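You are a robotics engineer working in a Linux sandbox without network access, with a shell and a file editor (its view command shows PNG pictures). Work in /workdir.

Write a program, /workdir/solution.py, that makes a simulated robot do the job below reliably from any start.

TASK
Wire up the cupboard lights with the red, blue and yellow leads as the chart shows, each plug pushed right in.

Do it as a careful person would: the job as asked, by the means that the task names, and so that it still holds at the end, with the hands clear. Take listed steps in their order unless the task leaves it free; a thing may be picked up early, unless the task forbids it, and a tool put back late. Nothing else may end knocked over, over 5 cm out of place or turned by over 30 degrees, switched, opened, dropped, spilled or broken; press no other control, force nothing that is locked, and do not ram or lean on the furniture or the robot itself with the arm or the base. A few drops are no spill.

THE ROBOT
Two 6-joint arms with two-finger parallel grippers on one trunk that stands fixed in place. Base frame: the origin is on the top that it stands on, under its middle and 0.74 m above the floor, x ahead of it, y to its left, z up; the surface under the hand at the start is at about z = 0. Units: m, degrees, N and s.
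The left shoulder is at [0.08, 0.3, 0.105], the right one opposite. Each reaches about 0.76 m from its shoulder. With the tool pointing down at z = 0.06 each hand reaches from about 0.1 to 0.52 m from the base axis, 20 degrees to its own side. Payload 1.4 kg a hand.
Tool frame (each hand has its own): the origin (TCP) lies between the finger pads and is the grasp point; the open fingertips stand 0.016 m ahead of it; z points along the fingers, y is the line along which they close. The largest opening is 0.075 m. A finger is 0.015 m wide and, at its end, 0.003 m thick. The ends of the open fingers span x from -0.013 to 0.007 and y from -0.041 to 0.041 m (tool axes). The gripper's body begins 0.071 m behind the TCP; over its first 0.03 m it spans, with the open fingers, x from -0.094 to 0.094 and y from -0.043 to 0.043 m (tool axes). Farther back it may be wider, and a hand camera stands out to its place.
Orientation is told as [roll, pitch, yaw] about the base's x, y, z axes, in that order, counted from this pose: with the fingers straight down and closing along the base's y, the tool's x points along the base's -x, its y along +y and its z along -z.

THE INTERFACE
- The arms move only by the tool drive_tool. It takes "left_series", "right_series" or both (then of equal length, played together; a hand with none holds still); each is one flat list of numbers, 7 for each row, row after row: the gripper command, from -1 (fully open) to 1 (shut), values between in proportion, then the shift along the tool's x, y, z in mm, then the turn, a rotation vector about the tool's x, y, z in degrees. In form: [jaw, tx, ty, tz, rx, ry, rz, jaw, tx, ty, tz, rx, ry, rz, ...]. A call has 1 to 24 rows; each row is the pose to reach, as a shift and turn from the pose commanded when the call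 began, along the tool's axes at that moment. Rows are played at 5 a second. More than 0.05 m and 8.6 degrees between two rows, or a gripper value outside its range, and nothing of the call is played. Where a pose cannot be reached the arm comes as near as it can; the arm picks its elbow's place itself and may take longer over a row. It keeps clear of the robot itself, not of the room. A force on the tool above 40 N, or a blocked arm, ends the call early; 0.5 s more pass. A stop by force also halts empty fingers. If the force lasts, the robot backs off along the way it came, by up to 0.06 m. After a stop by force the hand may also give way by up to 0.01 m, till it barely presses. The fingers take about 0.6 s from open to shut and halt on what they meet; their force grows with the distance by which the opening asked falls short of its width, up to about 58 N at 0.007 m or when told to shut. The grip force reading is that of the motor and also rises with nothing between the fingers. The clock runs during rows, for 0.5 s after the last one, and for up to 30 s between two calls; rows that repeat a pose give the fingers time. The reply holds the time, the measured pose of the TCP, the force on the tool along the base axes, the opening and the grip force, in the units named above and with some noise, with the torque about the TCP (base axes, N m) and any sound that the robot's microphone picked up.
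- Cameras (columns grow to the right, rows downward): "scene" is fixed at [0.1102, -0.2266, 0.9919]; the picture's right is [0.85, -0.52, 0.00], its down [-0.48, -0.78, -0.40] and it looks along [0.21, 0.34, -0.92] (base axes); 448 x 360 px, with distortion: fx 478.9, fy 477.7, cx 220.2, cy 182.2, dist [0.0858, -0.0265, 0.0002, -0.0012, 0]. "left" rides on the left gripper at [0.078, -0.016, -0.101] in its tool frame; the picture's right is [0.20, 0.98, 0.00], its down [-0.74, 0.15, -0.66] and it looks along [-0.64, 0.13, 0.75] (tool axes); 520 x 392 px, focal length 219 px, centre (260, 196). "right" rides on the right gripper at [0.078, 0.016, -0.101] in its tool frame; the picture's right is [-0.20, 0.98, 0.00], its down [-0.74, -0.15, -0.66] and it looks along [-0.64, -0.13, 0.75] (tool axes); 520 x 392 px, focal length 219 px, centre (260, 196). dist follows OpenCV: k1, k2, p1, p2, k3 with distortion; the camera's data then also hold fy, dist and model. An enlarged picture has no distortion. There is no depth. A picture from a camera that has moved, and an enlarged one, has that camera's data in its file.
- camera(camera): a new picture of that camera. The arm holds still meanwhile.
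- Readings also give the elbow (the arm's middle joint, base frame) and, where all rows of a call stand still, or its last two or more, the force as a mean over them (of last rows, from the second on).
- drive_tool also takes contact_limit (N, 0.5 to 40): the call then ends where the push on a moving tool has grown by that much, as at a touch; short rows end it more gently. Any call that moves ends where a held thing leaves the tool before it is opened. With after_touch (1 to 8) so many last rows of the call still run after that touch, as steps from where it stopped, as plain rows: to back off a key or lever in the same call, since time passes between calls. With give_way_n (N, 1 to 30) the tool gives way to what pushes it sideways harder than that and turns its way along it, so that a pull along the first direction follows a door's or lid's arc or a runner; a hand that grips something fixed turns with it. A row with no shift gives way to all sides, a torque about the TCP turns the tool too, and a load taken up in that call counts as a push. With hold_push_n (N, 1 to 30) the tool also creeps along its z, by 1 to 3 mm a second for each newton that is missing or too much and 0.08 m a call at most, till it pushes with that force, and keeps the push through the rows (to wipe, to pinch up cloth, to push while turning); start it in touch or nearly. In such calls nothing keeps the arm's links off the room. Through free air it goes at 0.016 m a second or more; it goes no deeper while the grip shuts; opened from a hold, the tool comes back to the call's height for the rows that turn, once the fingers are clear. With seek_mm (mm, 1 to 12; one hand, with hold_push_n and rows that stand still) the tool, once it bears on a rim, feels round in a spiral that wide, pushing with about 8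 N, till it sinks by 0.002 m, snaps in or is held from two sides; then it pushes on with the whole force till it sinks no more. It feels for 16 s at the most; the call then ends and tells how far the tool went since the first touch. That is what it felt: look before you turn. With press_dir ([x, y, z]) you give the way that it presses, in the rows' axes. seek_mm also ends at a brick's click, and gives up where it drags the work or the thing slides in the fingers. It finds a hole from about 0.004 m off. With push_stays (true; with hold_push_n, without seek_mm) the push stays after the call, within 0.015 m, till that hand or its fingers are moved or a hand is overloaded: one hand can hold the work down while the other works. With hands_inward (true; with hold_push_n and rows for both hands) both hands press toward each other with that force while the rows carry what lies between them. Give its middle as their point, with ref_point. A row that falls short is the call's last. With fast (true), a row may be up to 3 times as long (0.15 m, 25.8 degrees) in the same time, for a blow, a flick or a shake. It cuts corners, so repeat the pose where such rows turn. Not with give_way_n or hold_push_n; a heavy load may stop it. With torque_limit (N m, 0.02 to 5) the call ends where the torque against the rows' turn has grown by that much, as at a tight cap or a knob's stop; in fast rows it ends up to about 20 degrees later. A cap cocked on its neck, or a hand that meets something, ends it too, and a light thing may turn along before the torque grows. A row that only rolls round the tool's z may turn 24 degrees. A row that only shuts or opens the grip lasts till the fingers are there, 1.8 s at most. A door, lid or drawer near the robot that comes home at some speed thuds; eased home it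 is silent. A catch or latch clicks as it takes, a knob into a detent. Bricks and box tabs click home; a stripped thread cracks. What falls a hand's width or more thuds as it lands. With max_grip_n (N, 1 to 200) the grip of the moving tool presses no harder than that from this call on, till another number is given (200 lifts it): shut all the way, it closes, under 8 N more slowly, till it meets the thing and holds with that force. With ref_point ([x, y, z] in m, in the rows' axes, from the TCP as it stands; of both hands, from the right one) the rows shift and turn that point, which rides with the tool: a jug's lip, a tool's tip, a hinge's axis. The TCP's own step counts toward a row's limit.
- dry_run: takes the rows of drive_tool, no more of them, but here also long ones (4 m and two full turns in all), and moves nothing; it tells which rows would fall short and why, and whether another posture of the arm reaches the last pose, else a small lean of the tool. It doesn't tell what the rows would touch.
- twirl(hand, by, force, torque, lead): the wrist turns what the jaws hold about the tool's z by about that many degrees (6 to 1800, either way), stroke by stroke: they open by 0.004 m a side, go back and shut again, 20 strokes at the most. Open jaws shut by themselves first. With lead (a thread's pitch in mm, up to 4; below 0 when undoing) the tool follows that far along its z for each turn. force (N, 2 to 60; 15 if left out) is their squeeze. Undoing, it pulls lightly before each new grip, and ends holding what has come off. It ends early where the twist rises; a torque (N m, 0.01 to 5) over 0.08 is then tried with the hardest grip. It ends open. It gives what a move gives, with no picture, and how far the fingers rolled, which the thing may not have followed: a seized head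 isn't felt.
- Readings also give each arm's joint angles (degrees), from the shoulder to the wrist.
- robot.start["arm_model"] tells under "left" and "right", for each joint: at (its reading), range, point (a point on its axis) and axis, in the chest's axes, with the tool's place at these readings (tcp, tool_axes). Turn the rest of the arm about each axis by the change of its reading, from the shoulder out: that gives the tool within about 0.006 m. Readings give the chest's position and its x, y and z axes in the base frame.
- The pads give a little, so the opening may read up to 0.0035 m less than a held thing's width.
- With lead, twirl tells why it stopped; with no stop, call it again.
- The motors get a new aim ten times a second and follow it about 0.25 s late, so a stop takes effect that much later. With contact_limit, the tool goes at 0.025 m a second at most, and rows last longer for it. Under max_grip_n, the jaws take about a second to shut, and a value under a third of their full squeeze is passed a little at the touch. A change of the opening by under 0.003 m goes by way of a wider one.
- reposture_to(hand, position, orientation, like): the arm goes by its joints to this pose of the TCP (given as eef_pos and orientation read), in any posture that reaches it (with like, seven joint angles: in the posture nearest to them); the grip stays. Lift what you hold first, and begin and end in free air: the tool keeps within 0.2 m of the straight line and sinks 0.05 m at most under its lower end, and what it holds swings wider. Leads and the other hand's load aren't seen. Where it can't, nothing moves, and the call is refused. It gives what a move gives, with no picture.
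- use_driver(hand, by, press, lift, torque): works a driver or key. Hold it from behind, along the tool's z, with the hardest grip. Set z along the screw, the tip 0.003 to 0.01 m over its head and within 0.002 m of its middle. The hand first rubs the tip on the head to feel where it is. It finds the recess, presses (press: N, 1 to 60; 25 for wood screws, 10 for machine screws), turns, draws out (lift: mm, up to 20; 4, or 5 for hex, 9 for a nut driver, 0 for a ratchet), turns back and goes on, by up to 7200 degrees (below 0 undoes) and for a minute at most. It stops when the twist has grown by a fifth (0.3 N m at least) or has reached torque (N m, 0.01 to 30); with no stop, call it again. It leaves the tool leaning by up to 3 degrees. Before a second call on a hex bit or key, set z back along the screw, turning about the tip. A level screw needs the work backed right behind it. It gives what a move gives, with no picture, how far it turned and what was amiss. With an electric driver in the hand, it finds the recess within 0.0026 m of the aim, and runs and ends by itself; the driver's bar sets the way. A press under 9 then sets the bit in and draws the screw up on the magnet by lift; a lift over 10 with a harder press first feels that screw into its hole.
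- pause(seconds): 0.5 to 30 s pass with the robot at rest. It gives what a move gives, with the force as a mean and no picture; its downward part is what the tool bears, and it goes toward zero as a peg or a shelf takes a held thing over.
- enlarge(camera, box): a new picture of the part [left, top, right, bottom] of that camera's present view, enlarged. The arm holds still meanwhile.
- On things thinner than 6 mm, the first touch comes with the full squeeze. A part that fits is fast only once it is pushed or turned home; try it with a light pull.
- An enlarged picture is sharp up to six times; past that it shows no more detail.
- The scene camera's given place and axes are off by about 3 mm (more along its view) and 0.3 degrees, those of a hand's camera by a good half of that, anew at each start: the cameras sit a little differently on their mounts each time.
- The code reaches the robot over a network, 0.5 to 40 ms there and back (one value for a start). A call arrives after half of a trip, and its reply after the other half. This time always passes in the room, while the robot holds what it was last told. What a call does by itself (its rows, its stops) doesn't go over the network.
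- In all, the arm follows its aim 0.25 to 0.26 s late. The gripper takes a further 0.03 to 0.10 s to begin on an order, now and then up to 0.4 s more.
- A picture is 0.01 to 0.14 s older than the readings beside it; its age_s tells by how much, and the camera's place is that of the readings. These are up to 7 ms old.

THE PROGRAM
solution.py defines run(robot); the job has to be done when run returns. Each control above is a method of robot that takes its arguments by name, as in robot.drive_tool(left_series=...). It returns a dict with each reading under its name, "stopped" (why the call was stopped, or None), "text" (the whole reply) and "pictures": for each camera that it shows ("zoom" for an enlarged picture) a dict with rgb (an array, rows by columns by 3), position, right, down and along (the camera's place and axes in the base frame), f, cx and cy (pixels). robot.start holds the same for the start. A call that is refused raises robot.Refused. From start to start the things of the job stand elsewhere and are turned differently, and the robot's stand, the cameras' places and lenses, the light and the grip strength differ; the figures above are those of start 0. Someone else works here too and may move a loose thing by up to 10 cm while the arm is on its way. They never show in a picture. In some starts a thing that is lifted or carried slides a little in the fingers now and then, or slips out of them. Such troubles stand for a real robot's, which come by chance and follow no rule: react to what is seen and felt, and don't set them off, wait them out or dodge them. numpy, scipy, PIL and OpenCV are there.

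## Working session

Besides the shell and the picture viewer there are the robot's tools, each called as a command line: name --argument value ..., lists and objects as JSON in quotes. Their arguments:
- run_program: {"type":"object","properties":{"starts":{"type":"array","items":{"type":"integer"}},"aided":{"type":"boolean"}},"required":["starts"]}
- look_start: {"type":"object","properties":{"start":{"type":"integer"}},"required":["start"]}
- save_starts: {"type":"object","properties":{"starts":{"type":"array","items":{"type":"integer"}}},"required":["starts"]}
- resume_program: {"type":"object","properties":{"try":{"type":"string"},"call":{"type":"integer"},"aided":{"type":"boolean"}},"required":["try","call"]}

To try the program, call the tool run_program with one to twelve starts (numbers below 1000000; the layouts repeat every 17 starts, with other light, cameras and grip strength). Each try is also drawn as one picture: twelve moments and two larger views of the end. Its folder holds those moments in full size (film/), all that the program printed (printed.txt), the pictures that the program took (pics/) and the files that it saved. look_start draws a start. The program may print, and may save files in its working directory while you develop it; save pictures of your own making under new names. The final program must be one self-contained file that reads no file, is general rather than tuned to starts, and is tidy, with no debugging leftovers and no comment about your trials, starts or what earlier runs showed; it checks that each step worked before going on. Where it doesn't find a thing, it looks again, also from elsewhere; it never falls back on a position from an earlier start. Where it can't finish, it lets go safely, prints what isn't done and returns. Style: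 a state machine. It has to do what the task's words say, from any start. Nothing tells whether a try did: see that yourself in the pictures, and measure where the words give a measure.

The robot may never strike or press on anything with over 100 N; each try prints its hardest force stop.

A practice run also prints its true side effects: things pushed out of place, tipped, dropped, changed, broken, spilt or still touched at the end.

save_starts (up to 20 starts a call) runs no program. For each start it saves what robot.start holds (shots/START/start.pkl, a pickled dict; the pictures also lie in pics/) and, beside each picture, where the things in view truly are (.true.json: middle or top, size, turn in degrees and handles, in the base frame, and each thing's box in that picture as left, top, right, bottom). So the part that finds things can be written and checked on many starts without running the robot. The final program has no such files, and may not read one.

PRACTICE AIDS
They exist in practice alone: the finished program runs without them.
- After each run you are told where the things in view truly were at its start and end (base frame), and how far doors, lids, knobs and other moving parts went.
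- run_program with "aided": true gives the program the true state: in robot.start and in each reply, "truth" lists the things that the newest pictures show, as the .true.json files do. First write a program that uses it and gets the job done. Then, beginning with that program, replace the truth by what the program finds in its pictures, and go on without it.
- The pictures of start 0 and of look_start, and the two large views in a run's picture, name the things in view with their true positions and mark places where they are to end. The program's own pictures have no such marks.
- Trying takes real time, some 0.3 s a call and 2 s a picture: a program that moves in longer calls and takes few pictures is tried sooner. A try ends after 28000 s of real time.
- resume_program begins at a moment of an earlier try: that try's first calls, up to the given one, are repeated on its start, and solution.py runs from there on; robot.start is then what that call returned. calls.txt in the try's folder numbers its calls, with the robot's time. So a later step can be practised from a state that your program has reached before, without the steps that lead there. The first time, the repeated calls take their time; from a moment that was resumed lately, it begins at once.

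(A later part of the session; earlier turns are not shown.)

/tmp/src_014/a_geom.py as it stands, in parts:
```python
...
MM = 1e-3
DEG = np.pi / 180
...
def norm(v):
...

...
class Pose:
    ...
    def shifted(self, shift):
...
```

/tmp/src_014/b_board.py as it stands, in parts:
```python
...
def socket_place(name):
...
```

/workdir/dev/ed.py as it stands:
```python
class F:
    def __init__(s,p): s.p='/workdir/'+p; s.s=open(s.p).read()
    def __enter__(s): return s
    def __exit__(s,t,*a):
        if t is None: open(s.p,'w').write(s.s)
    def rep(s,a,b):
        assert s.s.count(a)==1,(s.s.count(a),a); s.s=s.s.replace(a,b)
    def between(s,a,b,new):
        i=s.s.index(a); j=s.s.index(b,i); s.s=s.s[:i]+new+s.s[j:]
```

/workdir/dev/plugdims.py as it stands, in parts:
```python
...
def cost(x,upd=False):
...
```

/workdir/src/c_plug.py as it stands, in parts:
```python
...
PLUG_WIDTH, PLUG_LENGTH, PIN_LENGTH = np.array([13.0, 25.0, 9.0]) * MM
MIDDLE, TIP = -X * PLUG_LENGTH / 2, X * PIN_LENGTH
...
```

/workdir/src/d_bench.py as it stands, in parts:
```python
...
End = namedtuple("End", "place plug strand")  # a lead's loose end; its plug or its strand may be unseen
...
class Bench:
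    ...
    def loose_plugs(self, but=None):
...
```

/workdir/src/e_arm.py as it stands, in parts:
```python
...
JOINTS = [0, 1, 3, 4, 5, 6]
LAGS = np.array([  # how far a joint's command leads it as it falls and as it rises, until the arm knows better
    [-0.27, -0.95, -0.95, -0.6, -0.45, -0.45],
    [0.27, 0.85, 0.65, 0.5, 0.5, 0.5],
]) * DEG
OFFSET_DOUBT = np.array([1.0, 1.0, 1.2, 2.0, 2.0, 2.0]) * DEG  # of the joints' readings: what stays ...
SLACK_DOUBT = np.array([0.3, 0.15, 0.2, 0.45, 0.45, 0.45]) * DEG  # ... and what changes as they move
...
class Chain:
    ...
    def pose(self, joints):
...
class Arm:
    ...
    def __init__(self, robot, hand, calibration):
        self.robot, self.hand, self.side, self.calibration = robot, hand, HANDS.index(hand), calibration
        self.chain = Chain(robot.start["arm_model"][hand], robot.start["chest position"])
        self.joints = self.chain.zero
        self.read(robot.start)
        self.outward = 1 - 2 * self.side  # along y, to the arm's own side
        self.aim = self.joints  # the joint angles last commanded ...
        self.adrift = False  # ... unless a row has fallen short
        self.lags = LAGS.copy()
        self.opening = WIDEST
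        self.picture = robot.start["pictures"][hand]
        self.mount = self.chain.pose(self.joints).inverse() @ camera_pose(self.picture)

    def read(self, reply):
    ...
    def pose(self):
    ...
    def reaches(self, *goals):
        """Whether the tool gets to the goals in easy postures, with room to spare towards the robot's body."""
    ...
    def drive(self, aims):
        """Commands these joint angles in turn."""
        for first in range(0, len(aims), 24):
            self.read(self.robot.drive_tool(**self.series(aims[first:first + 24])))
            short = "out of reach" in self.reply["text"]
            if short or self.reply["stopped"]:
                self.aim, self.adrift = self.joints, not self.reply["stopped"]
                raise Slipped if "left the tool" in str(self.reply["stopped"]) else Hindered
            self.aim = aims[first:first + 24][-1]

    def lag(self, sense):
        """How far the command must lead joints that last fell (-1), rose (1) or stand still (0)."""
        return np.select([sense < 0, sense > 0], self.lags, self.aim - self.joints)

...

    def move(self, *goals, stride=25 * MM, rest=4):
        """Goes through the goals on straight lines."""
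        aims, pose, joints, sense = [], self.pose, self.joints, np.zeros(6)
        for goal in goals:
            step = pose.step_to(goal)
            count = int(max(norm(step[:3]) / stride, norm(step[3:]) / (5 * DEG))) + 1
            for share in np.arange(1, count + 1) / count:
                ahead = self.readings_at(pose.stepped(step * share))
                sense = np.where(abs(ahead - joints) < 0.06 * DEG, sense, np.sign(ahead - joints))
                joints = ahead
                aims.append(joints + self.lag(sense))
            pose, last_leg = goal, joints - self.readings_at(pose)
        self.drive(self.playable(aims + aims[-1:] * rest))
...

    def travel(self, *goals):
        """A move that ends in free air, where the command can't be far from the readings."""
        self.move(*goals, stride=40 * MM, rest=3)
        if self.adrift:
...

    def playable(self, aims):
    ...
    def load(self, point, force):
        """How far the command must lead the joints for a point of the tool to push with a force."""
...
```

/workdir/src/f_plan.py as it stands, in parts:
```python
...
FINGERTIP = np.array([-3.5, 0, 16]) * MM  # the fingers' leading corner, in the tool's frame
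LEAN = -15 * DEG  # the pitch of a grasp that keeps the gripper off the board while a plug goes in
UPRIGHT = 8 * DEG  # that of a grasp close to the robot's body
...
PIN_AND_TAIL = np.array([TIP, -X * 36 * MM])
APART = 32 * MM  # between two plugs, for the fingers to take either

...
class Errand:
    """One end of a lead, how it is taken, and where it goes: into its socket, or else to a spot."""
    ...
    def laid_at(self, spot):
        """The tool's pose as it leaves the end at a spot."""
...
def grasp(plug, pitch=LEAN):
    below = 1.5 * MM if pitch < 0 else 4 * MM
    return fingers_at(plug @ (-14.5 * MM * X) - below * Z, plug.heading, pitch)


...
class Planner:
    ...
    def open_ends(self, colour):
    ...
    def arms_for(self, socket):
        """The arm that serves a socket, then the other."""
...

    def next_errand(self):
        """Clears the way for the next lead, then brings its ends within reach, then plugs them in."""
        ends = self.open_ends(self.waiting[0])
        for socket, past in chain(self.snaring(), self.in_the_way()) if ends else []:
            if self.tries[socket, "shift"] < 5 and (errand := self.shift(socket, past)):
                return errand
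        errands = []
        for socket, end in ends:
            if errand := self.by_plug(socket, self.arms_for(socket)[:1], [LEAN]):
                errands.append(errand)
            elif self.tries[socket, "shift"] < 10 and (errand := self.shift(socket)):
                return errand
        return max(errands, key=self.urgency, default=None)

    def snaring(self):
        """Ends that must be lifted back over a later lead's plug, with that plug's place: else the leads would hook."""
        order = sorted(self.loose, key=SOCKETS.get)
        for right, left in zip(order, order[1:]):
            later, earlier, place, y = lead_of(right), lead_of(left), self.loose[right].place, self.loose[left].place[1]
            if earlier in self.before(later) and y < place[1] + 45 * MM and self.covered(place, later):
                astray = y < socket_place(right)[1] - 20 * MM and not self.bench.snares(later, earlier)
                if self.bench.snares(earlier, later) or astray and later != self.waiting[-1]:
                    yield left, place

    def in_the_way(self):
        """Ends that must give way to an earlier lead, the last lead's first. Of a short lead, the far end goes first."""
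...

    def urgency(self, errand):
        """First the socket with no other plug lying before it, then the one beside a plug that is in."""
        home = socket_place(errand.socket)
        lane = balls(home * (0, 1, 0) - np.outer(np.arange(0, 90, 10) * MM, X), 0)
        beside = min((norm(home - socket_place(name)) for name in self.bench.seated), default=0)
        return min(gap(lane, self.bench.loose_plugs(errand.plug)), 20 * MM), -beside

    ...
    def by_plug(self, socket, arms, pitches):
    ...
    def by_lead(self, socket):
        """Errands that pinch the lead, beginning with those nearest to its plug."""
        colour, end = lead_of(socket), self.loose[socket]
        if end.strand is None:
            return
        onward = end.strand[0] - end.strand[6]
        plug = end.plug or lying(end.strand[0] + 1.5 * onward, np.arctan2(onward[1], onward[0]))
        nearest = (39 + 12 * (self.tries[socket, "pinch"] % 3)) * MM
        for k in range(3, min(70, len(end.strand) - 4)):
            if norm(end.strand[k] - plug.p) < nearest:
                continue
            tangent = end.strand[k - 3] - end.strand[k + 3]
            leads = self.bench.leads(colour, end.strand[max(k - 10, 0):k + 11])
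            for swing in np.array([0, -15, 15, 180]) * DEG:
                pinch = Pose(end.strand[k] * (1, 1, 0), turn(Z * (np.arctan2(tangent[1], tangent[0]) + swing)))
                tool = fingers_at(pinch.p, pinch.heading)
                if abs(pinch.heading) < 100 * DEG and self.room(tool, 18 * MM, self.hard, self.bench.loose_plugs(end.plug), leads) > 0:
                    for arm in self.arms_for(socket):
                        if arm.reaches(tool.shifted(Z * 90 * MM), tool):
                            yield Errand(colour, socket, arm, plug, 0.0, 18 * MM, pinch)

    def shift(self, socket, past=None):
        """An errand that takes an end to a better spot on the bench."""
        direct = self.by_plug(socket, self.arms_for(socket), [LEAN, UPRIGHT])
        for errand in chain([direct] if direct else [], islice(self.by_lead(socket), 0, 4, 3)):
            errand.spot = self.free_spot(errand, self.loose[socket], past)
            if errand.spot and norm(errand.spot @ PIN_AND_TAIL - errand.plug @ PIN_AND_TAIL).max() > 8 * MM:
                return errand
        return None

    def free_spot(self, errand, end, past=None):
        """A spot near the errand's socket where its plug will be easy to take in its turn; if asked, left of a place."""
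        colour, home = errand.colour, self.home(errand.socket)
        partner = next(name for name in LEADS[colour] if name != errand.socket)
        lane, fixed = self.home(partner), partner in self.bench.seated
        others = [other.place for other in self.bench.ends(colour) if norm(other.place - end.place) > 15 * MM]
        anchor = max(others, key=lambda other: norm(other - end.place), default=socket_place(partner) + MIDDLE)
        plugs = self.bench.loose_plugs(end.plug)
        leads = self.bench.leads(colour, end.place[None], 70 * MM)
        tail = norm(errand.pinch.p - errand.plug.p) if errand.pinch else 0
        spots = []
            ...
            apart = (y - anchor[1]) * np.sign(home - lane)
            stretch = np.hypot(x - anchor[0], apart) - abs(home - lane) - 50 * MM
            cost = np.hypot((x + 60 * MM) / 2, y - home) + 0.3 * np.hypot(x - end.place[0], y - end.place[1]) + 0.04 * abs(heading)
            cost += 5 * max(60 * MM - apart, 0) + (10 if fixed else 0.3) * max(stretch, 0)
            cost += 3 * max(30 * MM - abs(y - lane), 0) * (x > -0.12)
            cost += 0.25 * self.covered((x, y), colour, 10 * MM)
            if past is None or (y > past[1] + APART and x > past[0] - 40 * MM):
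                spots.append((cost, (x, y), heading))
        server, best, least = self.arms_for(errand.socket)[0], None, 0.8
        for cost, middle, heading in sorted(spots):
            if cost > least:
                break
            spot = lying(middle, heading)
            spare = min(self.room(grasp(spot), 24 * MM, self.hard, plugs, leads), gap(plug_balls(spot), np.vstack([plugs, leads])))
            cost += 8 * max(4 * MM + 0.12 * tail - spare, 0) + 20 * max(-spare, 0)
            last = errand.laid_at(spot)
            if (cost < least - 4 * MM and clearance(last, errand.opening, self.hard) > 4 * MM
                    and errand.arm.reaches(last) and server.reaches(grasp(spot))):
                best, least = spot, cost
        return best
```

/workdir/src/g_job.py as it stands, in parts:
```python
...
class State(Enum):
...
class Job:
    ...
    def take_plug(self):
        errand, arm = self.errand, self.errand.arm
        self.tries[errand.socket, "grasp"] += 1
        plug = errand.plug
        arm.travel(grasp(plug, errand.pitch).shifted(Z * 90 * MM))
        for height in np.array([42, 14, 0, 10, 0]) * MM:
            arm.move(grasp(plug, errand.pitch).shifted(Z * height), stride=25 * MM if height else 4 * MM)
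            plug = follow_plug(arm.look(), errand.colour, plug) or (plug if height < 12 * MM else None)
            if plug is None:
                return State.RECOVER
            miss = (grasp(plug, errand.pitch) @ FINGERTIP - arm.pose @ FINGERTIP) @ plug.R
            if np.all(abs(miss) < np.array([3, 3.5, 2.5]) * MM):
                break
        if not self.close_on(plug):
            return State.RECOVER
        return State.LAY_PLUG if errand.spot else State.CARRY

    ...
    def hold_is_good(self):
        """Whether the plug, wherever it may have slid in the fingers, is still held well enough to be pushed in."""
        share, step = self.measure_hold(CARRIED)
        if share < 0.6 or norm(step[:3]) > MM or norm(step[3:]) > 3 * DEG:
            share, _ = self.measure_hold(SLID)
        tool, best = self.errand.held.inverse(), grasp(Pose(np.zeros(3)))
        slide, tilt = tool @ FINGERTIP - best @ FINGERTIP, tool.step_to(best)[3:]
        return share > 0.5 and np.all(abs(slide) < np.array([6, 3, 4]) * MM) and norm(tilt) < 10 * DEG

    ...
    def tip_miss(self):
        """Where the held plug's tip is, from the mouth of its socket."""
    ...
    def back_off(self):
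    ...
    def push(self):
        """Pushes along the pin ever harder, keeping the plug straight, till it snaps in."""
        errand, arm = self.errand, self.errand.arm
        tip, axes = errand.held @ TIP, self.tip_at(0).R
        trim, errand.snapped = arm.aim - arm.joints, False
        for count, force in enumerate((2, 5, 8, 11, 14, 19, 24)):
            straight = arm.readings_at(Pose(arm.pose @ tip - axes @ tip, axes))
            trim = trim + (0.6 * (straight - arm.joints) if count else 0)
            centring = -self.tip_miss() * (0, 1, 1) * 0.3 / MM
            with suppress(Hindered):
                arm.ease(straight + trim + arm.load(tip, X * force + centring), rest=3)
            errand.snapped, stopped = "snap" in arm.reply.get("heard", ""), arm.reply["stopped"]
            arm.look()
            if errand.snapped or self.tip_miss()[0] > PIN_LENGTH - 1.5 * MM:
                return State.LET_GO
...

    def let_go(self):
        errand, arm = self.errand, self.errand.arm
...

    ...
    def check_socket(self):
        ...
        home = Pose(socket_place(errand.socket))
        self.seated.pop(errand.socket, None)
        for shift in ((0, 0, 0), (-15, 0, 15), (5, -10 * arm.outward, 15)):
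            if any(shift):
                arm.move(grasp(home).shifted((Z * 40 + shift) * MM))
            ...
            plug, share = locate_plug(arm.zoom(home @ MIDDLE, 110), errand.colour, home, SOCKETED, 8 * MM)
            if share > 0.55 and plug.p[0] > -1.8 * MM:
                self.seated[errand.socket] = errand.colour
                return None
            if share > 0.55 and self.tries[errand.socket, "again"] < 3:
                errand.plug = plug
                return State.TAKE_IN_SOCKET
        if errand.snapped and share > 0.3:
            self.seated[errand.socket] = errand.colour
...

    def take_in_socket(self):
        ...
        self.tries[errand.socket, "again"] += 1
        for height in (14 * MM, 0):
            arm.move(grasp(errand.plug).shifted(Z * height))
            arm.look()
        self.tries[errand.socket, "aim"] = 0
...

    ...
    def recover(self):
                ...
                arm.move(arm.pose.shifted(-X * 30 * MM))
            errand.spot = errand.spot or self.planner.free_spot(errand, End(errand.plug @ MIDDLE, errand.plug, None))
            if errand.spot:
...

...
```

```bash
cd /workdir && cat > /tmp/e.py <<'EOF'
exec(open('/workdir/dev/ed.py').read())
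with F('src/e_arm.py') as f:
    f.between('LAGS = np','OFFSET_DOUBT','''LAG = np.array([0.27, 0.9, 0.8, 0.55, 0.47, 0.47]) * DEG  # how far a joint usually trails its command
''')
    f.rep('''        self.aim = self.joints  # the joint angles last commanded ...
        self.adrift = False  # ... unless a row has fallen short
        self.lags = LAGS.copy()
''','''        self.aim = self.joints  # the joint angles last commanded
        self.lags = LAG
''')
    f.between('''            short = "out of reach"''','''                raise Slipped''','''            if "out of reach" in self.reply["text"] or self.reply["stopped"]:
                self.aim = self.joints
''')
    f.between('''        return np.select(''','''    def move(self''','''        return np.where(sense, sense * self.lags, self.aim - self.joints)

    def learn_lag(self, sense):
        """After a move in free air, joints that trail too far or too little tell of their friction and load."""
        excess = abs(sense) * np.clip(self.aim - self.joints - sense * self.lags, -1.5 * DEG, 1.5 * DEG)
        self.aim = self.aim - 0.5 * excess
        self.lags = np.clip(self.lags + 0.2 * sense * excess, 0.5 * LAG, 1.8 * LAG)

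''')
    f.rep('''        self.learn_lag(sense * (sense * last_leg > 0.3 * DEG))
''','''        if pose.p[2] > 25 * MM:
            self.learn_lag(sense * (sense * last_leg > 0.3 * DEG))
''')
    f.rep('''        if self.adrift:
            self.aim = self.joints + np.clip(self.aim - self.joints, *(1.2 * LAGS))
''','''        self.aim = self.joints + np.clip(self.aim - self.joints, -2 * LAG, 2 * LAG)
''')
with F('src/f_plan.py') as f:
    f.rep("plug @ (-14.5 * MM * X)","plug @ (-17 * MM * X)")
with F('src/g_job.py') as f:
    f.rep("np.all(abs(miss) < np.array([3, 3.5, 2.5]) * MM)","np.all(abs(miss) < np.array([2.3, 3.5, 2.5]) * MM)")
    f.rep("np.all(abs(slide) < np.array([6, 3, 4]) * MM)","np.all(abs(slide[::2]) < 5 * MM)")
    f.between('''            if errand.snapped or self.tip_miss()[0]''','''    def let_go''','''            if errand.snapped or (self.tip_miss()[0] > PIN_LENGTH - MM and force >= 14):
                return State.LET_GO
            if stopped or norm(self.tip_miss()[1:]) > 2.5 * MM:
                break
        return State.LET_GO if self.tip_miss()[0] > PIN_LENGTH / 2 else self.back_off()

''')
    f.rep('''        self.seated.pop(errand.socket, None)
''','''        self.seated.pop(errand.socket, None)
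        mended = self.tries[errand.socket, "again"]
''')
    f.rep("plug.p[0] > -1.8 * MM:","plug.p[0] > -(0.7 + 0.3 * min(mended, 2)) * MM:")
    f.rep('''if share > 0.55 and self.tries[errand.socket, "again"] < 3:''','''if share > 0.55 and any(shift) and mended < 4:''')
    f.rep('''        if errand.snapped and share > 0.3:''','''        if errand.snapped and 0.3 < share <= 0.55:''')
    f.rep('''        for height in (14 * MM, 0):
            arm.move(grasp(errand.plug).shifted(Z * height))
''','''        for height in (14 * MM, 0):
            arm.move(grasp(errand.plug).shifted(Z * height - X * 2 * MM))
''')
EOF
python3 /tmp/e.py; ./mk.sh; python3 dev/sv.py 015_start9 3 0 1420 | tail -1; sed -n '/def lag/,/def playable/p' src/e_arm.py
```

```text
    def lag(self, sense):
        """How far the command must lead joints that last fell (-1), rose (1) or stand still (0)."""
        return np.where(sense, sense * self.lags, self.aim - self.joints)

    def learn_lag(self, sense):
        """After a move in free air, joints that trail too far or too little tell of their friction and load."""
        excess = abs(sense) * np.clip(self.aim - self.joints - sense * self.lags, -1.5 * DEG, 1.5 * DEG)
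        self.aim = self.aim - 0.5 * excess
        self.lags = np.clip(self.lags + 0.2 * sense * excess, 0.5 * LAG, 1.8 * LAG)

    def move(self, *goals, stride=25 * MM, rest=4):
        """Goes through the goals on straight lines."""
        aims, pose, joints, sense = [], self.pose, self.joints, np.zeros(6)
        for goal in goals:
            step = pose.step_to(goal)
            count = int(max(norm(step[:3]) / stride, norm(step[3:]) / (5 * DEG))) + 1
            for share in np.arange(1, count + 1) / count:
                ahead = self.readings_at(pose.stepped(step * share))
                sense = np.where(abs(ahead - joints) < 0.06 * DEG, sense, np.sign(ahead - joints))
                joints = ahead
                aims.append(joints + self.lag(sense))
            pose, last_leg = goal, joints - self.readings_at(pose)
        self.drive(self.playable(aims + aims[-1:] * rest))
        if pose.p[2] > 25 * MM:
            self.learn_lag(sense * (sense * last_leg > 0.3 * DEG))

    def travel(self, *goals):
        """A move that ends in free air, where the command can't be far from the readings."""
        self.move(*goals, stride=40 * MM, rest=3)
        self.aim = self.joints + np.clip(self.aim - self.joints, -2 * LAG, 2 * LAG)

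    def playable(self, aims):
```

View /workdir/v/a.png

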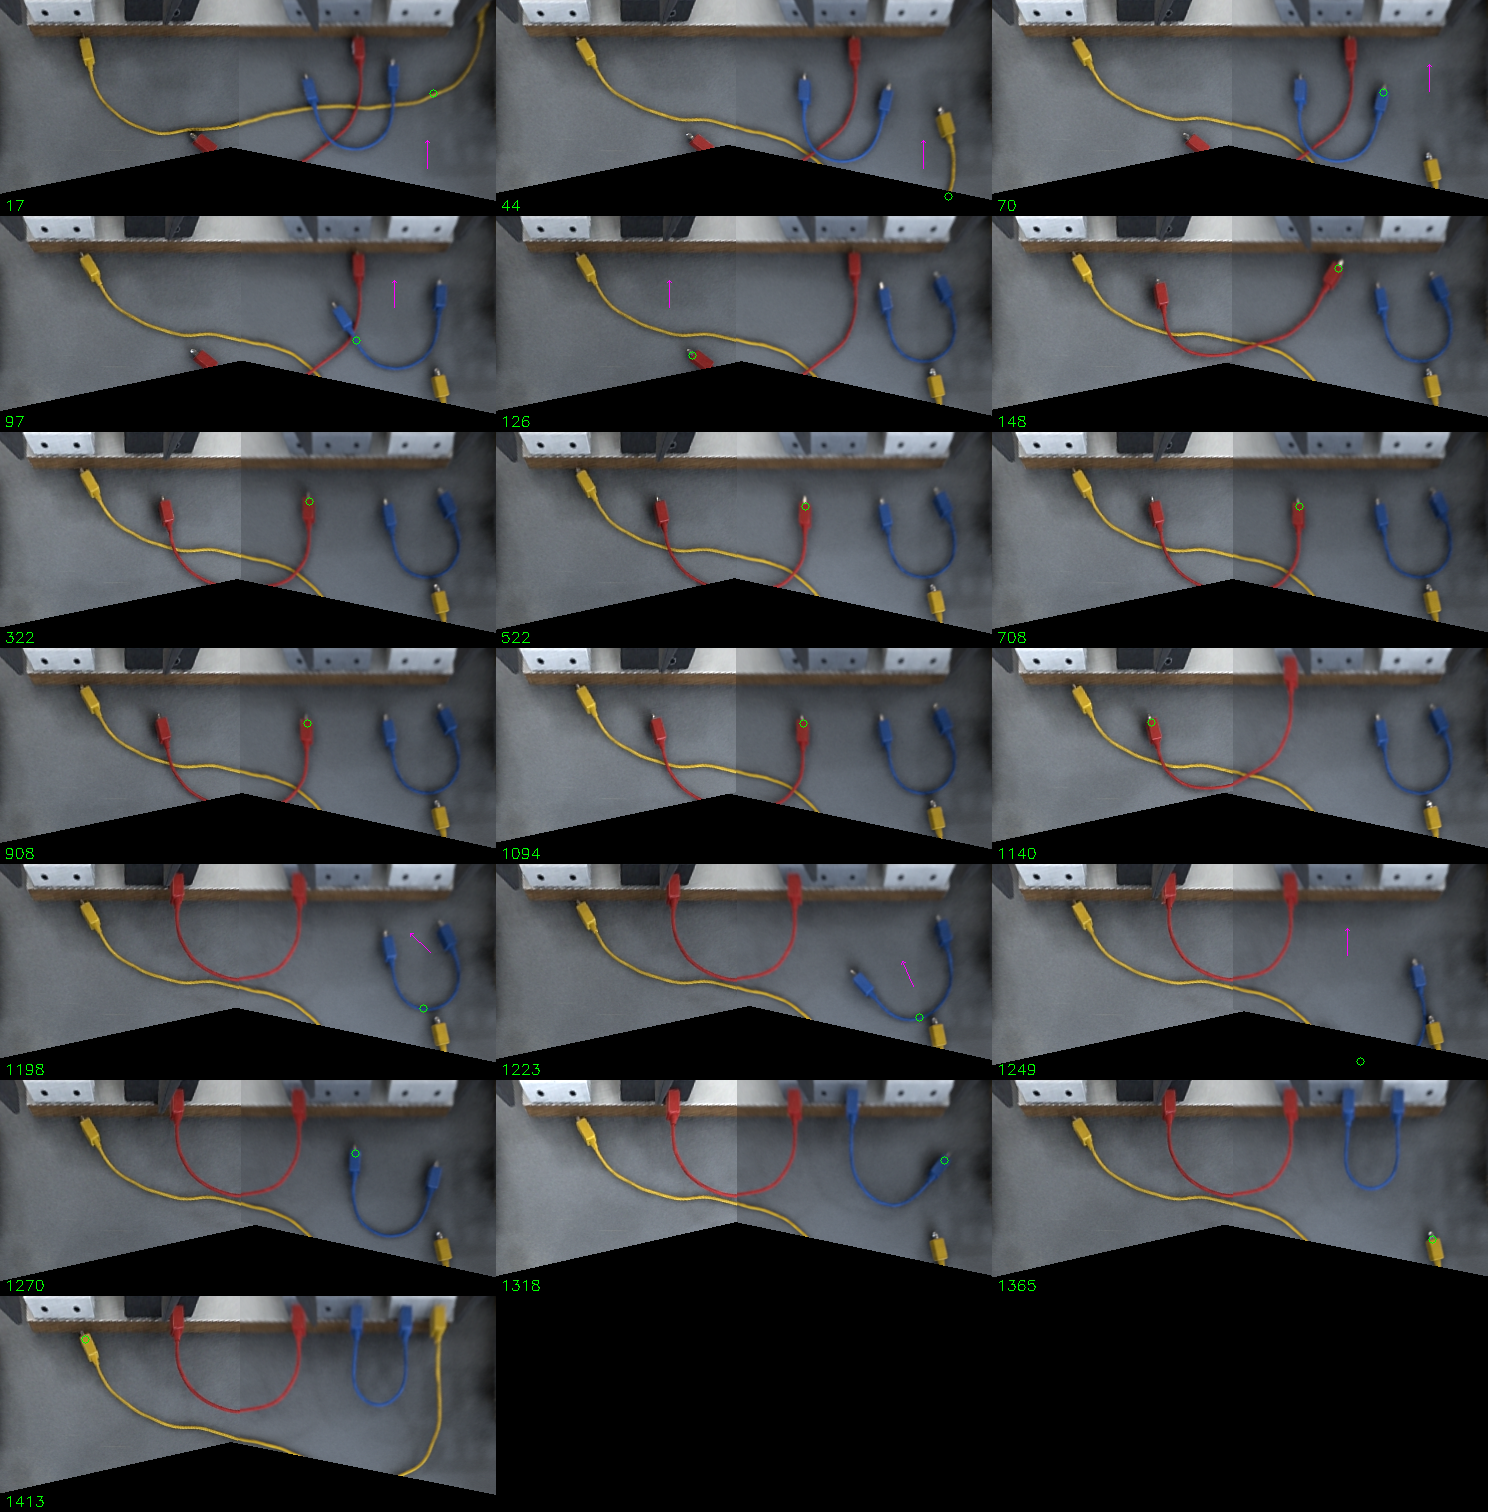

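```bash
cd /workdir && cat > /tmp/e.py <<'EOF'
exec(open('/workdir/dev/ed.py').read())
with F('src/f_plan.py') as f:
    f.between('''    def next_errand''','''    def snaring''','''    def next_errand(self):
        """Clears the way for the next lead, then plugs in one of its ends or brings that end within reach."""
        sockets = sorted((socket for socket, _ in self.open_ends(self.waiting[0])), key=self.urgency, reverse=True)
        for socket, past in chain(self.snaring(), self.in_the_way()) if sockets else []:
            if self.tries[socket, "shift"] < 5 and (errand := self.shift(socket, past)):
                return errand
        for socket in sockets:
            if errand := self.by_plug(socket, self.arms_for(socket)[:1], [LEAN]):
                return errand
            if self.tries[socket, "shift"] < 10 and (errand := self.shift(socket)):
                return errand
        return None

''')
    f.rep('''    def urgency(self, errand):''','''    def urgency(self, socket):''')
    f.rep('''        home = socket_place(errand.socket)
        lane = balls''','''        home = socket_place(socket)
        lane = balls''')
    f.rep("self.bench.loose_plugs(errand.plug)), 20 * MM)","self.bench.loose_plugs(self.loose[socket].plug)), 10 * MM)")
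    f.between('''        direct = self.by_plug(socket, self.arms_for(socket), [LEAN, UPRIGHT])''','''        """A spot near''','''        direct = self.by_plug(socket, self.arms_for(socket), [LEAN, UPRIGHT])
        for errands in ([direct] if direct else [], islice(self.by_lead(socket), 4)):
            best, least = None, WORST_SPOT
            for errand in errands:
                errand.spot, least = self.free_spot(errand, self.loose[socket], past, least)
                best = errand if errand.spot else best
            if best and norm(best.spot @ PIN_AND_TAIL - best.plug @ PIN_AND_TAIL).max() > 8 * MM:
                return best
        return None

    def free_spot(self, errand, end, past=None, least=WORST_SPOT):
''')
    f.rep('''        """A spot near the errand's socket where its plug will be easy to take in its turn; if asked, left of a place."""
''','''        """The cheapest spot where the errand's plug will be easy to take in its turn, and its cost.

        Costs count like distances. With past, the spot must lie to the left of that place.
        """
''')
    f.rep("server, best, least = self.arms_for(errand.socket)[0], None, 0.8","server, best = self.arms_for(errand.socket)[0], None")
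    f.rep('''            last = errand.laid_at(spot)
''','''            last = errand.laid_at(spot)
            if tail > 65 * MM:  # a long tail follows the fingers' way, not their turn
                cost += tail / 2 + norm((last @ FINGERTIP - errand.pinch.p - spot.p + errand.plug.p)[:2]) / 2
''')
    f.rep('''                best, least = spot, cost
        return best''','''                best, least = spot, cost
        return best, least''')
    f.rep('APART = 32','WORST_SPOT = 0.8\nAPART = 32')
    f.between('''        for k in range(3, min(70''','''            if norm(end.strand[k] - plug.p)''','''        for k in range(3, min(70, len(end.strand) - 4)):
''')
    f.rep('''                    for arm in self.arms_for(socket):
                        if arm.reaches(tool.shifted(Z * 90 * MM), tool):
                            yield Errand(colour, socket, arm, plug, 0.0, 18 * MM, pinch)
''','''                    if arm := next((arm for arm in self.arms_for(socket) if arm.reaches(tool.shifted(Z * 90 * MM), tool)), None):
                        yield Errand(colour, socket, arm, plug, 0.0, 18 * MM, pinch)
                        nearest = norm(pinch.p - plug.p) + 9 * MM
                        break
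''')
with F('src/g_job.py') as f:
    f.rep("End(errand.plug @ MIDDLE, errand.plug, None))","End(errand.plug @ MIDDLE, errand.plug, None))[0]")
EOF
python3 /tmp/e.py; ./mk.sh; python3 dev/tplan.py
```

```text
0 yR32>(-157,-234,0) bR32>(-52,-234,0) bR32>(-61,-186,0) rR32 rL32 bR32 bR32 yR32 yL32 0.5s 19
1 rR32>(-61,-66,0) yRpinch51/18>(-157,-240,0) bR32>(-61,-144,0) rR32 rL32 bR32 bR32 yR32 yL32 0.9s 18
2 yRpinch84/18>(-189,-252,-22) bR32>(-61,-144,0) rR32 rL32 bR32 bR32 yR32 yL32 2.1s 31
3 yR32>(-157,-234,0) bR32>(-61,-240,0) bR32>(-61,-186,0) rR32 rL32 bR32 bR32 yRpinch41/18>(-61,-234,0) yR32 yL24 0.9s 21
4 bRpinch52/18>(-45,-173,-22) yR32>(-157,-234,0) bR32>(-61,-198,0) bR32>(-52,-138,0) rR32 rL32 bR32 bR32 yR32 yLpinch60/18>(-52,228,0) yL32 1.3s 37
5 yR32>(-157,-234,0) bR32>(-61,-198,0) bL32>(-52,-66,0) bR32>(-61,-138,0) rR28 rL32 bR32 bR32 yR32 yL32 4.7s 18
6 yRpinch120/18>(-157,-210,22) bR32>(-61,-144,0) rR32 rL32 bR32 bR32 yR32 yL32 2.1s 25
7 yR32>(-157,-240,0) bR32>(-61,-246,0) bR32>(-61,-198,0) rR32 rL32 bR32 bR32 yR32 yLpinch40/18>(-61,234,0) yL32 0.8s 23
8 yR32>(-157,-222,0) bR32>(-61,-138,0) rR32U>(-61,-78,0) rR32 rL32 bR32 bR32 yR32 yLpinch60/18>(-61,234,0) yL32 0.7s 21
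9 yRpinch72/18>(-157,-240,0) bR32>(-61,-246,0) bRpinch40/18>(-45,-192,0) rR32 rL32 bR32 bR32 yR32 yL32 1.8s 25
10 yRpinch125/18>(-157,-234,0) bR32>(-61,-198,0) bR32>(-61,-138,0) rR32 rL32 bR32 bR32 yR32 yL32 2.3s 26
11 yRpinch94/18>(-157,-222,22) bR32>(-61,-144,0) rRpinch50/18>(-52,-78,0) rR32 rLpinch66/18>(-61,90,0) rL32 bR32 bR32 yR32 yL32 3.9s 33
12 yR32>(-157,-234,0) bR32>(-61,-198,0) bR32>(-69,-138,0) rR32 rL32 bR32 bR32 yR32 yLpinch87/18>(-61,234,0) yL32 1.3s 21
13 yR32>(-157,-228,0) bR32>(-61,-198,0) bR32>(-61,-138,0) rR32 rL32 bR32 bR32 yR32 yLpinch120/18>(-61,234,0) yL32 1.7s 21
14 yRpinch120/18>(-189,-246,22) bR32>(-52,-132,0) rR32 rL32 bR32 bR32 yR32 yL32 2.0s 33
15 yRpinch121/18>(-189,-240,45) bR32>(-61,-144,0) rR32U>(-61,-78,0) rR32 rL32 bR32 bR32 yR32 yL32 2.9s 26
16 rR32>(-61,-72,0) bR32>(-61,-138,0) rR32 rL32 bR32 bR32 yR32 yL32 0.3s 12
```

run_program --starts '[40,42,44,45,46,47,48,49,50]' --aided true

```text
start 40: the program ran to its end; ended at 406 s after 500 calls; force stops 0; side effects: none; picture: runs/016_start40/film.png
truly, at the start (base frame, m): red link lead middle [0.262, 0.148, 0.003]; red plug middle [0.343, 0.244, 0.007], turned -151.0 degrees; red plug middle [0.298, 0.024, 0.007], turned 135.0 degrees; blue link lead middle [0.237, -0.083, 0.003]; blue plug middle [0.3, -0.043, 0.007], turned -152.0 degrees; blue plug middle [0.284, -0.144, 0.007], turned 129.0 degrees; yellow link lead middle [0.177, 0.013, 0.002]; yellow plug middle [0.249, 0.267, 0.007], turned -142.0 degrees; yellow plug middle [0.291, -0.224, 0.007], turned 156.0 degrees; steel face plate middle [0.472, -0.297, 0.04], turned -92.0 degrees; orange cross screwdriver middle [0.341, 0.395, 0.093], turned 0.0 degrees; grid frame middle [0.297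, -0.297, 0.04], turned -88.0 degrees; brown fuse carrier middle [0.457, -0.421, 0.016], turned -90.0 degrees; hinge screw middle [0.28, 0.395, 0.018], turned 0.0 degrees; red fuse carrier middle [0.457, -0.465, 0.016], turned -90.0 degrees; hinge screw middle [0.24, 0.395, 0.018], turned 0.0 degrees
truly, at the end (base frame, m): red link lead middle [0.292, 0.066, 0.024]; red plug middle [0.362, 0.151, 0.031], turned -124.0 degrees; red plug middle [0.361, -0.017, 0.032], turned 140.0 degrees; blue link lead middle [0.302, -0.107, 0.028]; blue plug middle [0.361, -0.081, 0.032], turned 136.0 degrees; blue plug middle [0.362, -0.135, 0.031], turned 129.0 degrees; yellow link lead middle [0.255, 0.061, 0.01]; yellow plug middle [0.362, 0.298, 0.031], turned -105.0 degrees; yellow plug middle [0.362, -0.171, 0.031], turned 121.0 degrees; orange cross screwdriver middle [0.341, 0.395, 0.093], turned 0.0 degrees; grid frame middle [0.297, -0.297, 0.04], turned -88.0 degrees; hinge screw middle [0.28, 0.395, 0.018], turned 0.0 degrees; hinge screw middle [0.24, 0.395, 0.018], turned 0.0 degrees; steel face plate middle [0.472, -0.297, 0.04], turned -92.0 degrees; brown fuse carrier middle [0.457, -0.421, 0.016], turned -90.0 degrees; wiring chart middle [0.615, 0.19, 0.133], turned -96.0 degrees
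All six plugs are pushed right in.

start 42: the program ran to its end; ended at 455 s after 467 calls; force stops 0; side effects: none; picture: runs/016_start42/film.png
truly, at the start (base frame, m): red link lead middle [0.255, 0.166, 0.003]; red plug middle [0.343, 0.255, 0.007], turned -153.0 degrees; red plug middle [0.28, 0.04, 0.007], turned 128.0 degrees; blue link lead middle [0.264, -0.082, 0.003]; blue plug middle [0.323, -0.035, 0.007], turned -145.0 degrees; blue plug middle [0.318, -0.138, 0.007], turned 134.0 degrees; yellow link lead middle [0.253, 0.154, 0.003]; yellow plug middle [0.4, 0.394, 0.007], turned -175.0 degrees; yellow plug middle [0.287, -0.086, 0.007], turned 164.0 degrees; steel face plate middle [0.472, -0.297, 0.04], turned -92.0 degrees; orange cross screwdriver middle [0.341, 0.395, 0.093], turned 0.0 degrees; grid frame middle [0.297, -0.297, 0.04], turned -88.0 degrees; brown fuse carrier middle [0.457, -0.421, 0.016], turned -90.0 degrees; red fuse carrier middle [0.457, -0.465, 0.016], turned -90.0 degrees; brown fuse carrier middle [0.513, -0.465, 0.016], turned -90.0 degrees; white fuse module middle [0.302, -0.528, 0.018], turned -85.0 degrees
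truly, at the end (base frame, m): red link lead middle [0.292, 0.066, 0.024]; red plug middle [0.362, 0.151, 0.032], turned -132.0 degrees; red plug middle [0.362, -0.017, 0.031], turned 122.0 degrees; blue link lead middle [0.302, -0.108, 0.028]; blue plug middle [0.362, -0.081, 0.031], turned 131.0 degrees; blue plug middle [0.362, -0.135, 0.032], turned 136.0 degrees; yellow link lead middle [0.26, 0.045, 0.011]; yellow plug middle [0.362, 0.298, 0.031], turned -69.0 degrees; yellow plug middle [0.362, -0.171, 0.031], turned 128.0 degrees; orange cross screwdriver middle [0.341, 0.395, 0.093], turned 0.0 degrees; hinge screw middle [0.28, 0.395, 0.018], turned 0.0 degrees; grid frame middle [0.297, -0.297, 0.04], turned -88.0 degrees; steel face plate middle [0.472, -0.297, 0.04], turned -92.0 degrees; brown fuse carrier middle [0.457, -0.421, 0.016], turned -90.0 degrees; red fuse carrier middle [0.513, -0.421, 0.016], turned -90.0 degrees; red fuse carrier middle [0.457, -0.465, 0.016], turned -90.0 degrees
All six plugs are pushed right in.

start 44: the program ran to its end; ended at 434 s after 536 calls; force stops 0; side effects: none; picture: runs/016_start44/film.png
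truly, at the start (base frame, m): red link lead middle [0.156, 0.136, 0.003]; red plug middle [0.236, 0.233, 0.007], turned -9.0 degrees; red plug middle [0.193, 0.013, 0.007], turned 133.0 degrees; blue link lead middle [0.226, -0.013, 0.003]; blue plug middle [0.283, 0.036, 0.007], turned -14.0 degrees; blue plug middle [0.282, -0.067, 0.007], turned 65.0 degrees; yellow link lead middle [0.219, 0.042, 0.004]; yellow plug middle [0.274, 0.289, 0.007], turned -9.0 degrees; yellow plug middle [0.293, -0.204, 0.007], turned 16.0 degrees; steel face plate middle [0.422, -0.297, 0.04], turned -92.0 degrees; orange cross screwdriver middle [0.291, 0.395, 0.093], turned 0.0 degrees; brown fuse carrier middle [0.407, -0.421, 0.016], turned -90.0 degrees; grid frame middle [0.247, -0.297, 0.04], turned -88.0 degrees; red fuse carrier middle [0.463, -0.421, 0.016], turned -90.0 degrees; red fuse carrier middle [0.407, -0.465, 0.016], turned -90.0 degrees; wiring chart middle [0.567, 0.167, 0.133], turned -87.0 degrees
truly, at the end (base frame, m): red link lead middle [0.242, 0.067, 0.021]; red plug middle [0.312, 0.151, 0.032], turned -131.0 degrees; red plug middle [0.312, -0.017, 0.031], turned 134.0 degrees; blue link lead middle [0.251, -0.107, 0.029]; blue plug middle [0.311, -0.081, 0.032], turned 162.0 degrees; blue plug middle [0.311, -0.135, 0.032], turned 165.0 degrees; yellow link lead middle [0.257, 0.062, 0.019]; yellow plug middle [0.312, 0.298, 0.031], turned -95.0 degrees; yellow plug middle [0.312, -0.171, 0.031], turned 129.0 degrees; orange cross screwdriver middle [0.291, 0.395, 0.093], turned 0.0 degrees; hinge screw middle [0.23, 0.395, 0.018], turned 0.0 degrees; grid frame middle [0.247, -0.297, 0.04], turned -88.0 degrees; steel face plate middle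 [0.422, -0.297, 0.04], turned -92.0 degrees; brown fuse carrier middle [0.407, -0.421, 0.016], turned -90.0 degrees; wiring chart middle [0.567, 0.167, 0.133], turned -87.0 degrees; red fuse carrier middle [0.463, -0.421, 0.016], turned -90.0 degrees
All six plugs are pushed right in.

start 45: the program ran to its end; ended at 344 s after 358 calls; force stops 0; side effects: none; picture: runs/016_start45/film.png
truly, at the start (base frame, m): red link lead middle [0.225, 0.156, 0.003]; red plug middle [0.281, 0.269, 0.007], turned 62.0 degrees; red plug middle [0.289, 0.044, 0.007], turned -16.0 degrees; blue link lead middle [0.248, -0.088, 0.003]; blue plug middle [0.306, -0.04, 0.007], turned -24.0 degrees; blue plug middle [0.302, -0.143, 0.007], turned -7.0 degrees; yellow link lead middle [0.273, 0.048, 0.007]; yellow plug middle [0.35, 0.288, 0.007], turned 129.0 degrees; yellow plug middle [0.369, -0.205, 0.007], turned -34.0 degrees; steel face plate middle [0.472, -0.297, 0.04], turned -92.0 degrees; orange cross screwdriver middle [0.341, 0.395, 0.093], turned 0.0 degrees; grid frame middle [0.297, -0.297, 0.04], turned -88.0 degrees; brown fuse carrier middle [0.457, -0.421, 0.016], turned -90.0 degrees; red fuse carrier middle [0.457, -0.465, 0.016], turned -90.0 degrees; brown fuse carrier middle [0.513, -0.465, 0.016], turned -90.0 degrees; wiring chart middle [0.616, 0.096, 0.133], turned -101.0 degrees
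truly, at the end (base frame, m): red link lead middle [0.292, 0.066, 0.026]; red plug middle [0.361, 0.151, 0.032], turned -135.0 degrees; red plug middle [0.361, -0.017, 0.032], turned 142.0 degrees; blue link lead middle [0.302, -0.107, 0.027]; blue plug middle [0.362, -0.081, 0.032], turned 127.0 degrees; blue plug middle [0.362, -0.135, 0.031], turned 138.0 degrees; yellow link lead middle [0.258, 0.071, 0.013]; yellow plug middle [0.362, 0.298, 0.032], turned -124.0 degrees; yellow plug middle [0.362, -0.171, 0.031], turned 132.0 degrees; orange cross screwdriver middle [0.341, 0.395, 0.093], turned 0.0 degrees; grid frame middle [0.297, -0.297, 0.04], turned -88.0 degrees; hinge screw middle [0.28, 0.395, 0.018], turned 0.0 degrees; steel face plate middle [0.472, -0.297, 0.04], turned -92.0 degrees; brown fuse carrier middle [0.457, -0.421, 0.016], turned -90.0 degrees; red fuse carrier middle [0.513, -0.421, 0.016], turned -90.0 degrees; red fuse carrier middle [0.457, -0.465, 0.016], turned -90.0 degrees
All six plugs are pushed right in.

start 46: the program ran to its end; ended at 457 s after 494 calls; force stops 0; side effects: none; picture: runs/016_start46/film.png
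truly, at the start (base frame, m): red link lead middle [0.247, 0.137, 0.003]; red plug middle [0.278, 0.259, 0.007], turned -125.0 degrees; red plug middle [0.333, 0.041, 0.007], turned 161.0 degrees; blue link lead middle [0.213, -0.075, 0.003]; blue plug middle [0.257, -0.014, 0.007], turned -134.0 degrees; blue plug middle [0.279, -0.115, 0.007], turned 153.0 degrees; yellow link lead middle [0.195, 0.092, 0.002]; yellow plug middle [0.3, 0.335, 0.007], turned -150.0 degrees; yellow plug middle [0.276, -0.158, 0.007], turned 149.0 degrees; steel face plate middle [0.472, -0.297, 0.04], turned -92.0 degrees; orange cross screwdriver middle [0.341, 0.395, 0.093], turned 0.0 degrees; grid frame middle [0.297, -0.297, 0.04], turned -88.0 degrees; brown fuse carrier middle [0.457, -0.421, 0.016], turned -90.0 degrees; hinge screw middle [0.28, 0.395, 0.018], turned 0.0 degrees; red fuse carrier middle [0.513, -0.421, 0.016], turned -90.0 degrees; red fuse carrier middle [0.457, -0.465, 0.016], turned -90.0 degrees
truly, at the end (base frame, m): red link lead middle [0.292, 0.066, 0.025]; red plug middle [0.362, 0.151, 0.032], turned -136.0 degrees; red plug middle [0.362, -0.017, 0.032], turned 148.0 degrees; blue link lead middle [0.302, -0.107, 0.028]; blue plug middle [0.362, -0.081, 0.032], turned 149.0 degrees; blue plug middle [0.361, -0.135, 0.032], turned 160.0 degrees; yellow link lead middle [0.258, 0.065, 0.01]; yellow plug middle [0.362, 0.298, 0.031], turned -105.0 degrees; yellow plug middle [0.362, -0.171, 0.031], turned 89.0 degrees; orange cross screwdriver middle [0.341, 0.395, 0.093], turned 0.0 degrees; grid frame middle [0.297, -0.297, 0.04], turned -88.0 degrees; hinge screw middle [0.28, 0.395, 0.018], turned 0.0 degrees; steel face plate middle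 [0.472, -0.297, 0.04], turned -92.0 degrees; brown fuse carrier middle [0.457, -0.421, 0.016], turned -90.0 degrees; red fuse carrier middle [0.513, -0.421, 0.016], turned -90.0 degrees; red fuse carrier middle [0.457, -0.465, 0.016], turned -90.0 degrees
All six plugs are pushed right in.

start 47: the program ran to its end; ended at 464 s after 489 calls; force stops 0; side effects: none; picture: runs/016_start47/film.png
truly, at the start (base frame, m): red link lead middle [0.197, 0.128, 0.003]; red plug middle [0.264, 0.235, 0.007], turned -163.0 degrees; red plug middle [0.25, 0.012, 0.007], turned 95.0 degrees; blue link lead middle [0.275, 0.0, 0.007]; blue plug middle [0.333, 0.053, 0.007], turned 59.0 degrees; blue plug middle [0.323, -0.049, 0.007], turned 142.0 degrees; yellow link lead middle [0.242, 0.097, 0.002]; yellow plug middle [0.346, 0.341, 0.007], turned -140.0 degrees; yellow plug middle [0.324, -0.152, 0.007], turned 139.0 degrees; steel face plate middle [0.472, -0.297, 0.04], turned -92.0 degrees; orange cross screwdriver middle [0.341, 0.395, 0.093], turned 0.0 degrees; grid frame middle [0.297, -0.297, 0.04], turned -88.0 degrees; brown fuse carrier middle [0.457, -0.421, 0.016], turned -90.0 degrees; red fuse carrier middle [0.457, -0.465, 0.016], turned -90.0 degrees; brown fuse carrier middle [0.513, -0.465, 0.016], turned -90.0 degrees; wiring chart middle [0.606, 0.151, 0.133], turned -89.0 degrees
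truly, at the end (base frame, m): red link lead middle [0.301, 0.052, 0.034]; red plug middle [0.361, 0.151, 0.032], turned -161.0 degrees; red plug middle [0.362, -0.017, 0.031], turned 173.0 degrees; blue link lead middle [0.305, -0.119, 0.032]; blue plug middle [0.362, -0.081, 0.031], turned 136.0 degrees; blue plug middle [0.362, -0.135, 0.032], turned 155.0 degrees; yellow link lead middle [0.264, 0.068, 0.01]; yellow plug middle [0.362, 0.298, 0.031], turned -110.0 degrees; yellow plug middle [0.362, -0.171, 0.031], turned 112.0 degrees; orange cross screwdriver middle [0.341, 0.395, 0.093], turned 0.0 degrees; grid frame middle [0.297, -0.297, 0.04], turned -88.0 degrees; hinge screw middle [0.28, 0.395, 0.018], turned 0.0 degrees; steel face plate middle [0.472, -0.297, 0.04], turned -92.0 degrees; brown fuse carrier middle [0.457, -0.421, 0.016], turned -90.0 degrees; wiring chart middle [0.606, 0.151, 0.133], turned -89.0 degrees; red fuse carrier middle [0.513, -0.421, 0.016], turned -90.0 degrees
All six plugs are pushed right in.

start 48: the program ran to its end; ended at 451 s after 509 calls; force stops 0; side effects: none; picture: runs/016_start48/film.png
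truly, at the start (base frame, m): red link lead middle [0.221, 0.145, 0.003]; red plug middle [0.278, 0.257, 0.007], turned -139.0 degrees; red plug middle [0.283, 0.032, 0.007], turned 147.0 degrees; blue link lead middle [0.265, -0.057, 0.003]; blue plug middle [0.335, -0.032, 0.007], turned -165.0 degrees; blue plug middle [0.297, -0.127, 0.007], turned 116.0 degrees; yellow link lead middle [0.182, 0.018, 0.002]; yellow plug middle [0.212, 0.281, 0.007], turned -133.0 degrees; yellow plug middle [0.332, -0.197, 0.007], turned 166.0 degrees; steel face plate middle [0.472, -0.297, 0.04], turned -92.0 degrees; orange cross screwdriver middle [0.341, 0.395, 0.093], turned 0.0 degrees; grid frame middle [0.297, -0.297, 0.04], turned -88.0 degrees; brown fuse carrier middle [0.457, -0.421, 0.016], turned -90.0 degrees; red fuse carrier middle [0.513, -0.421, 0.016], turned -90.0 degrees; red fuse carrier middle [0.457, -0.465, 0.016], turned -90.0 degrees; brown fuse carrier middle [0.513, -0.465, 0.016], turned -90.0 degrees
truly, at the end (base frame, m): red link lead middle [0.292, 0.067, 0.025]; red plug middle [0.362, 0.151, 0.032], turned -125.0 degrees; red plug middle [0.362, -0.017, 0.031], turned 154.0 degrees; blue link lead middle [0.302, -0.107, 0.026]; blue plug middle [0.362, -0.081, 0.031], turned 96.0 degrees; blue plug middle [0.362, -0.135, 0.031], turned 134.0 degrees; yellow link lead middle [0.256, 0.06, 0.01]; yellow plug middle [0.362, 0.298, 0.031], turned -104.0 degrees; yellow plug middle [0.362, -0.171, 0.031], turned -176.0 degrees; orange cross screwdriver middle [0.341, 0.395, 0.093], turned 0.0 degrees; grid frame middle [0.297, -0.297, 0.04], turned -88.0 degrees; hinge screw middle [0.28, 0.395, 0.018], turned 0.0 degrees; steel face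 plate middle [0.472, -0.297, 0.04], turned -92.0 degrees; brown fuse carrier middle [0.457, -0.421, 0.016], turned -90.0 degrees; red fuse carrier middle [0.513, -0.421, 0.016], turned -90.0 degrees; red fuse carrier middle [0.457, -0.465, 0.016], turned -90.0 degrees
All six plugs are pushed right in.

start 49: the program ran to its end; ended at 440 s after 592 calls; force stops 0; side effects: none; picture: runs/016_start49/film.png
truly, at the start (base frame, m): red link lead middle [0.237, 0.145, 0.003]; red plug middle [0.338, 0.221, 0.007], turned -165.0 degrees; red plug middle [0.243, 0.017, 0.007], turned 121.0 degrees; blue plug middle [0.299, -0.044, 0.007], turned -154.0 degrees; yellow link lead middle [0.203, 0.021, 0.002]; yellow plug middle [0.263, 0.279, 0.007], turned -140.0 degrees; yellow plug middle [0.328, -0.21, 0.007], turned 159.0 degrees; steel face plate middle [0.472, -0.297, 0.04], turned -92.0 degrees; orange cross screwdriver middle [0.341, 0.395, 0.093], turned 0.0 degrees; grid frame middle [0.297, -0.297, 0.04], turned -88.0 degrees; brown fuse carrier middle [0.457, -0.421, 0.016], turned -90.0 degrees; red fuse carrier middle [0.513, -0.421, 0.016], turned -90.0 degrees; red fuse carrier middle [0.457, -0.465, 0.016], turned -90.0 degrees; brown fuse carrier middle [0.513, -0.465, 0.016], turned -90.0 degrees; white fuse module middle [0.302, -0.528, 0.018], turned -85.0 degrees; blue switch module middle [0.225, -0.528, 0.02], turned -94.0 degrees
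truly, at the end (base frame, m): red link lead middle [0.292, 0.066, 0.023]; red plug middle [0.362, 0.151, 0.031], turned -114.0 degrees; red plug middle [0.362, -0.017, 0.031], turned 113.0 degrees; blue link lead middle [0.302, -0.107, 0.027]; blue plug middle [0.362, -0.081, 0.031], turned 102.0 degrees; blue plug middle [0.362, -0.135, 0.032], turned 132.0 degrees; yellow link lead middle [0.254, 0.064, 0.01]; yellow plug middle [0.362, 0.298, 0.031], turned -85.0 degrees; yellow plug middle [0.362, -0.171, 0.031], turned 138.0 degrees; orange cross screwdriver middle [0.341, 0.395, 0.093], turned 0.0 degrees; grid frame middle [0.297, -0.297, 0.04], turned -88.0 degrees; hinge screw middle [0.28, 0.395, 0.018], turned 0.0 degrees; steel face plate middle [0.472, -0.297, 0.04], turned -92.0 degrees; brown fuse carrier middle [0.457, -0.421, 0.016], turned -90.0 degrees; red fuse carrier middle [0.513, -0.421, 0.016], turned -90.0 degrees; red fuse carrier middle [0.457, -0.465, 0.016], turned -90.0 degrees
All six plugs are pushed right in.

start 50: the program ran to its end; ended at 351 s after 364 calls; force stops 0; side effects: none; picture: runs/016_start50/film.png
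truly, at the start (base frame, m): red link lead middle [0.2, 0.012, 0.003]; red plug middle [0.23, 0.134, 0.007], turned -104.0 degrees; red plug middle [0.288, -0.082, 0.007], turned 168.0 degrees; blue link lead middle [0.261, -0.106, 0.003]; blue plug middle [0.297, -0.04, 0.007], turned 5.0 degrees; blue plug middle [0.331, -0.137, 0.007], turned 153.0 degrees; yellow link lead middle [0.174, 0.079, 0.002]; yellow plug middle [0.329, 0.294, 0.007], turned -153.0 degrees; yellow plug middle [0.2, -0.182, 0.007], turned 127.0 degrees; steel face plate middle [0.472, -0.297, 0.04], turned -92.0 degrees; orange cross screwdriver middle [0.341, 0.395, 0.093], turned 0.0 degrees; grid frame middle [0.297, -0.297, 0.04], turned -88.0 degrees; brown fuse carrier middle [0.457, -0.421, 0.016], turned -90.0 degrees; red fuse carrier middle [0.457, -0.465, 0.016], turned -90.0 degrees; wiring chart middle [0.614, 0.129, 0.133], turned -96.0 degrees; white fuse module middle [0.302, -0.528, 0.018], turned -85.0 degrees
truly, at the end (base frame, m): red link lead middle [0.292, 0.066, 0.026]; red plug middle [0.361, 0.151, 0.032], turned -142.0 degrees; red plug middle [0.362, -0.017, 0.032], turned 132.0 degrees; blue link lead middle [0.302, -0.108, 0.028]; blue plug middle [0.362, -0.081, 0.031], turned 143.0 degrees; blue plug middle [0.362, -0.135, 0.032], turned 132.0 degrees; yellow link lead middle [0.255, 0.064, 0.01]; yellow plug middle [0.362, 0.298, 0.031], turned -115.0 degrees; yellow plug middle [0.362, -0.171, 0.031], turned 89.0 degrees; orange cross screwdriver middle [0.341, 0.395, 0.093], turned 0.0 degrees; hinge screw middle [0.28, 0.395, 0.018], turned 0.0 degrees; grid frame middle [0.297, -0.297, 0.04], turned -88.0 degrees; steel face plate middle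 [0.472, -0.297, 0.04], turned -92.0 degrees; brown fuse carrier middle [0.457, -0.421, 0.016], turned -90.0 degrees; red fuse carrier middle [0.513, -0.421, 0.016], turned -90.0 degrees; red fuse carrier middle [0.457, -0.465, 0.016], turned -90.0 degrees
All six plugs are pushed right in.
```

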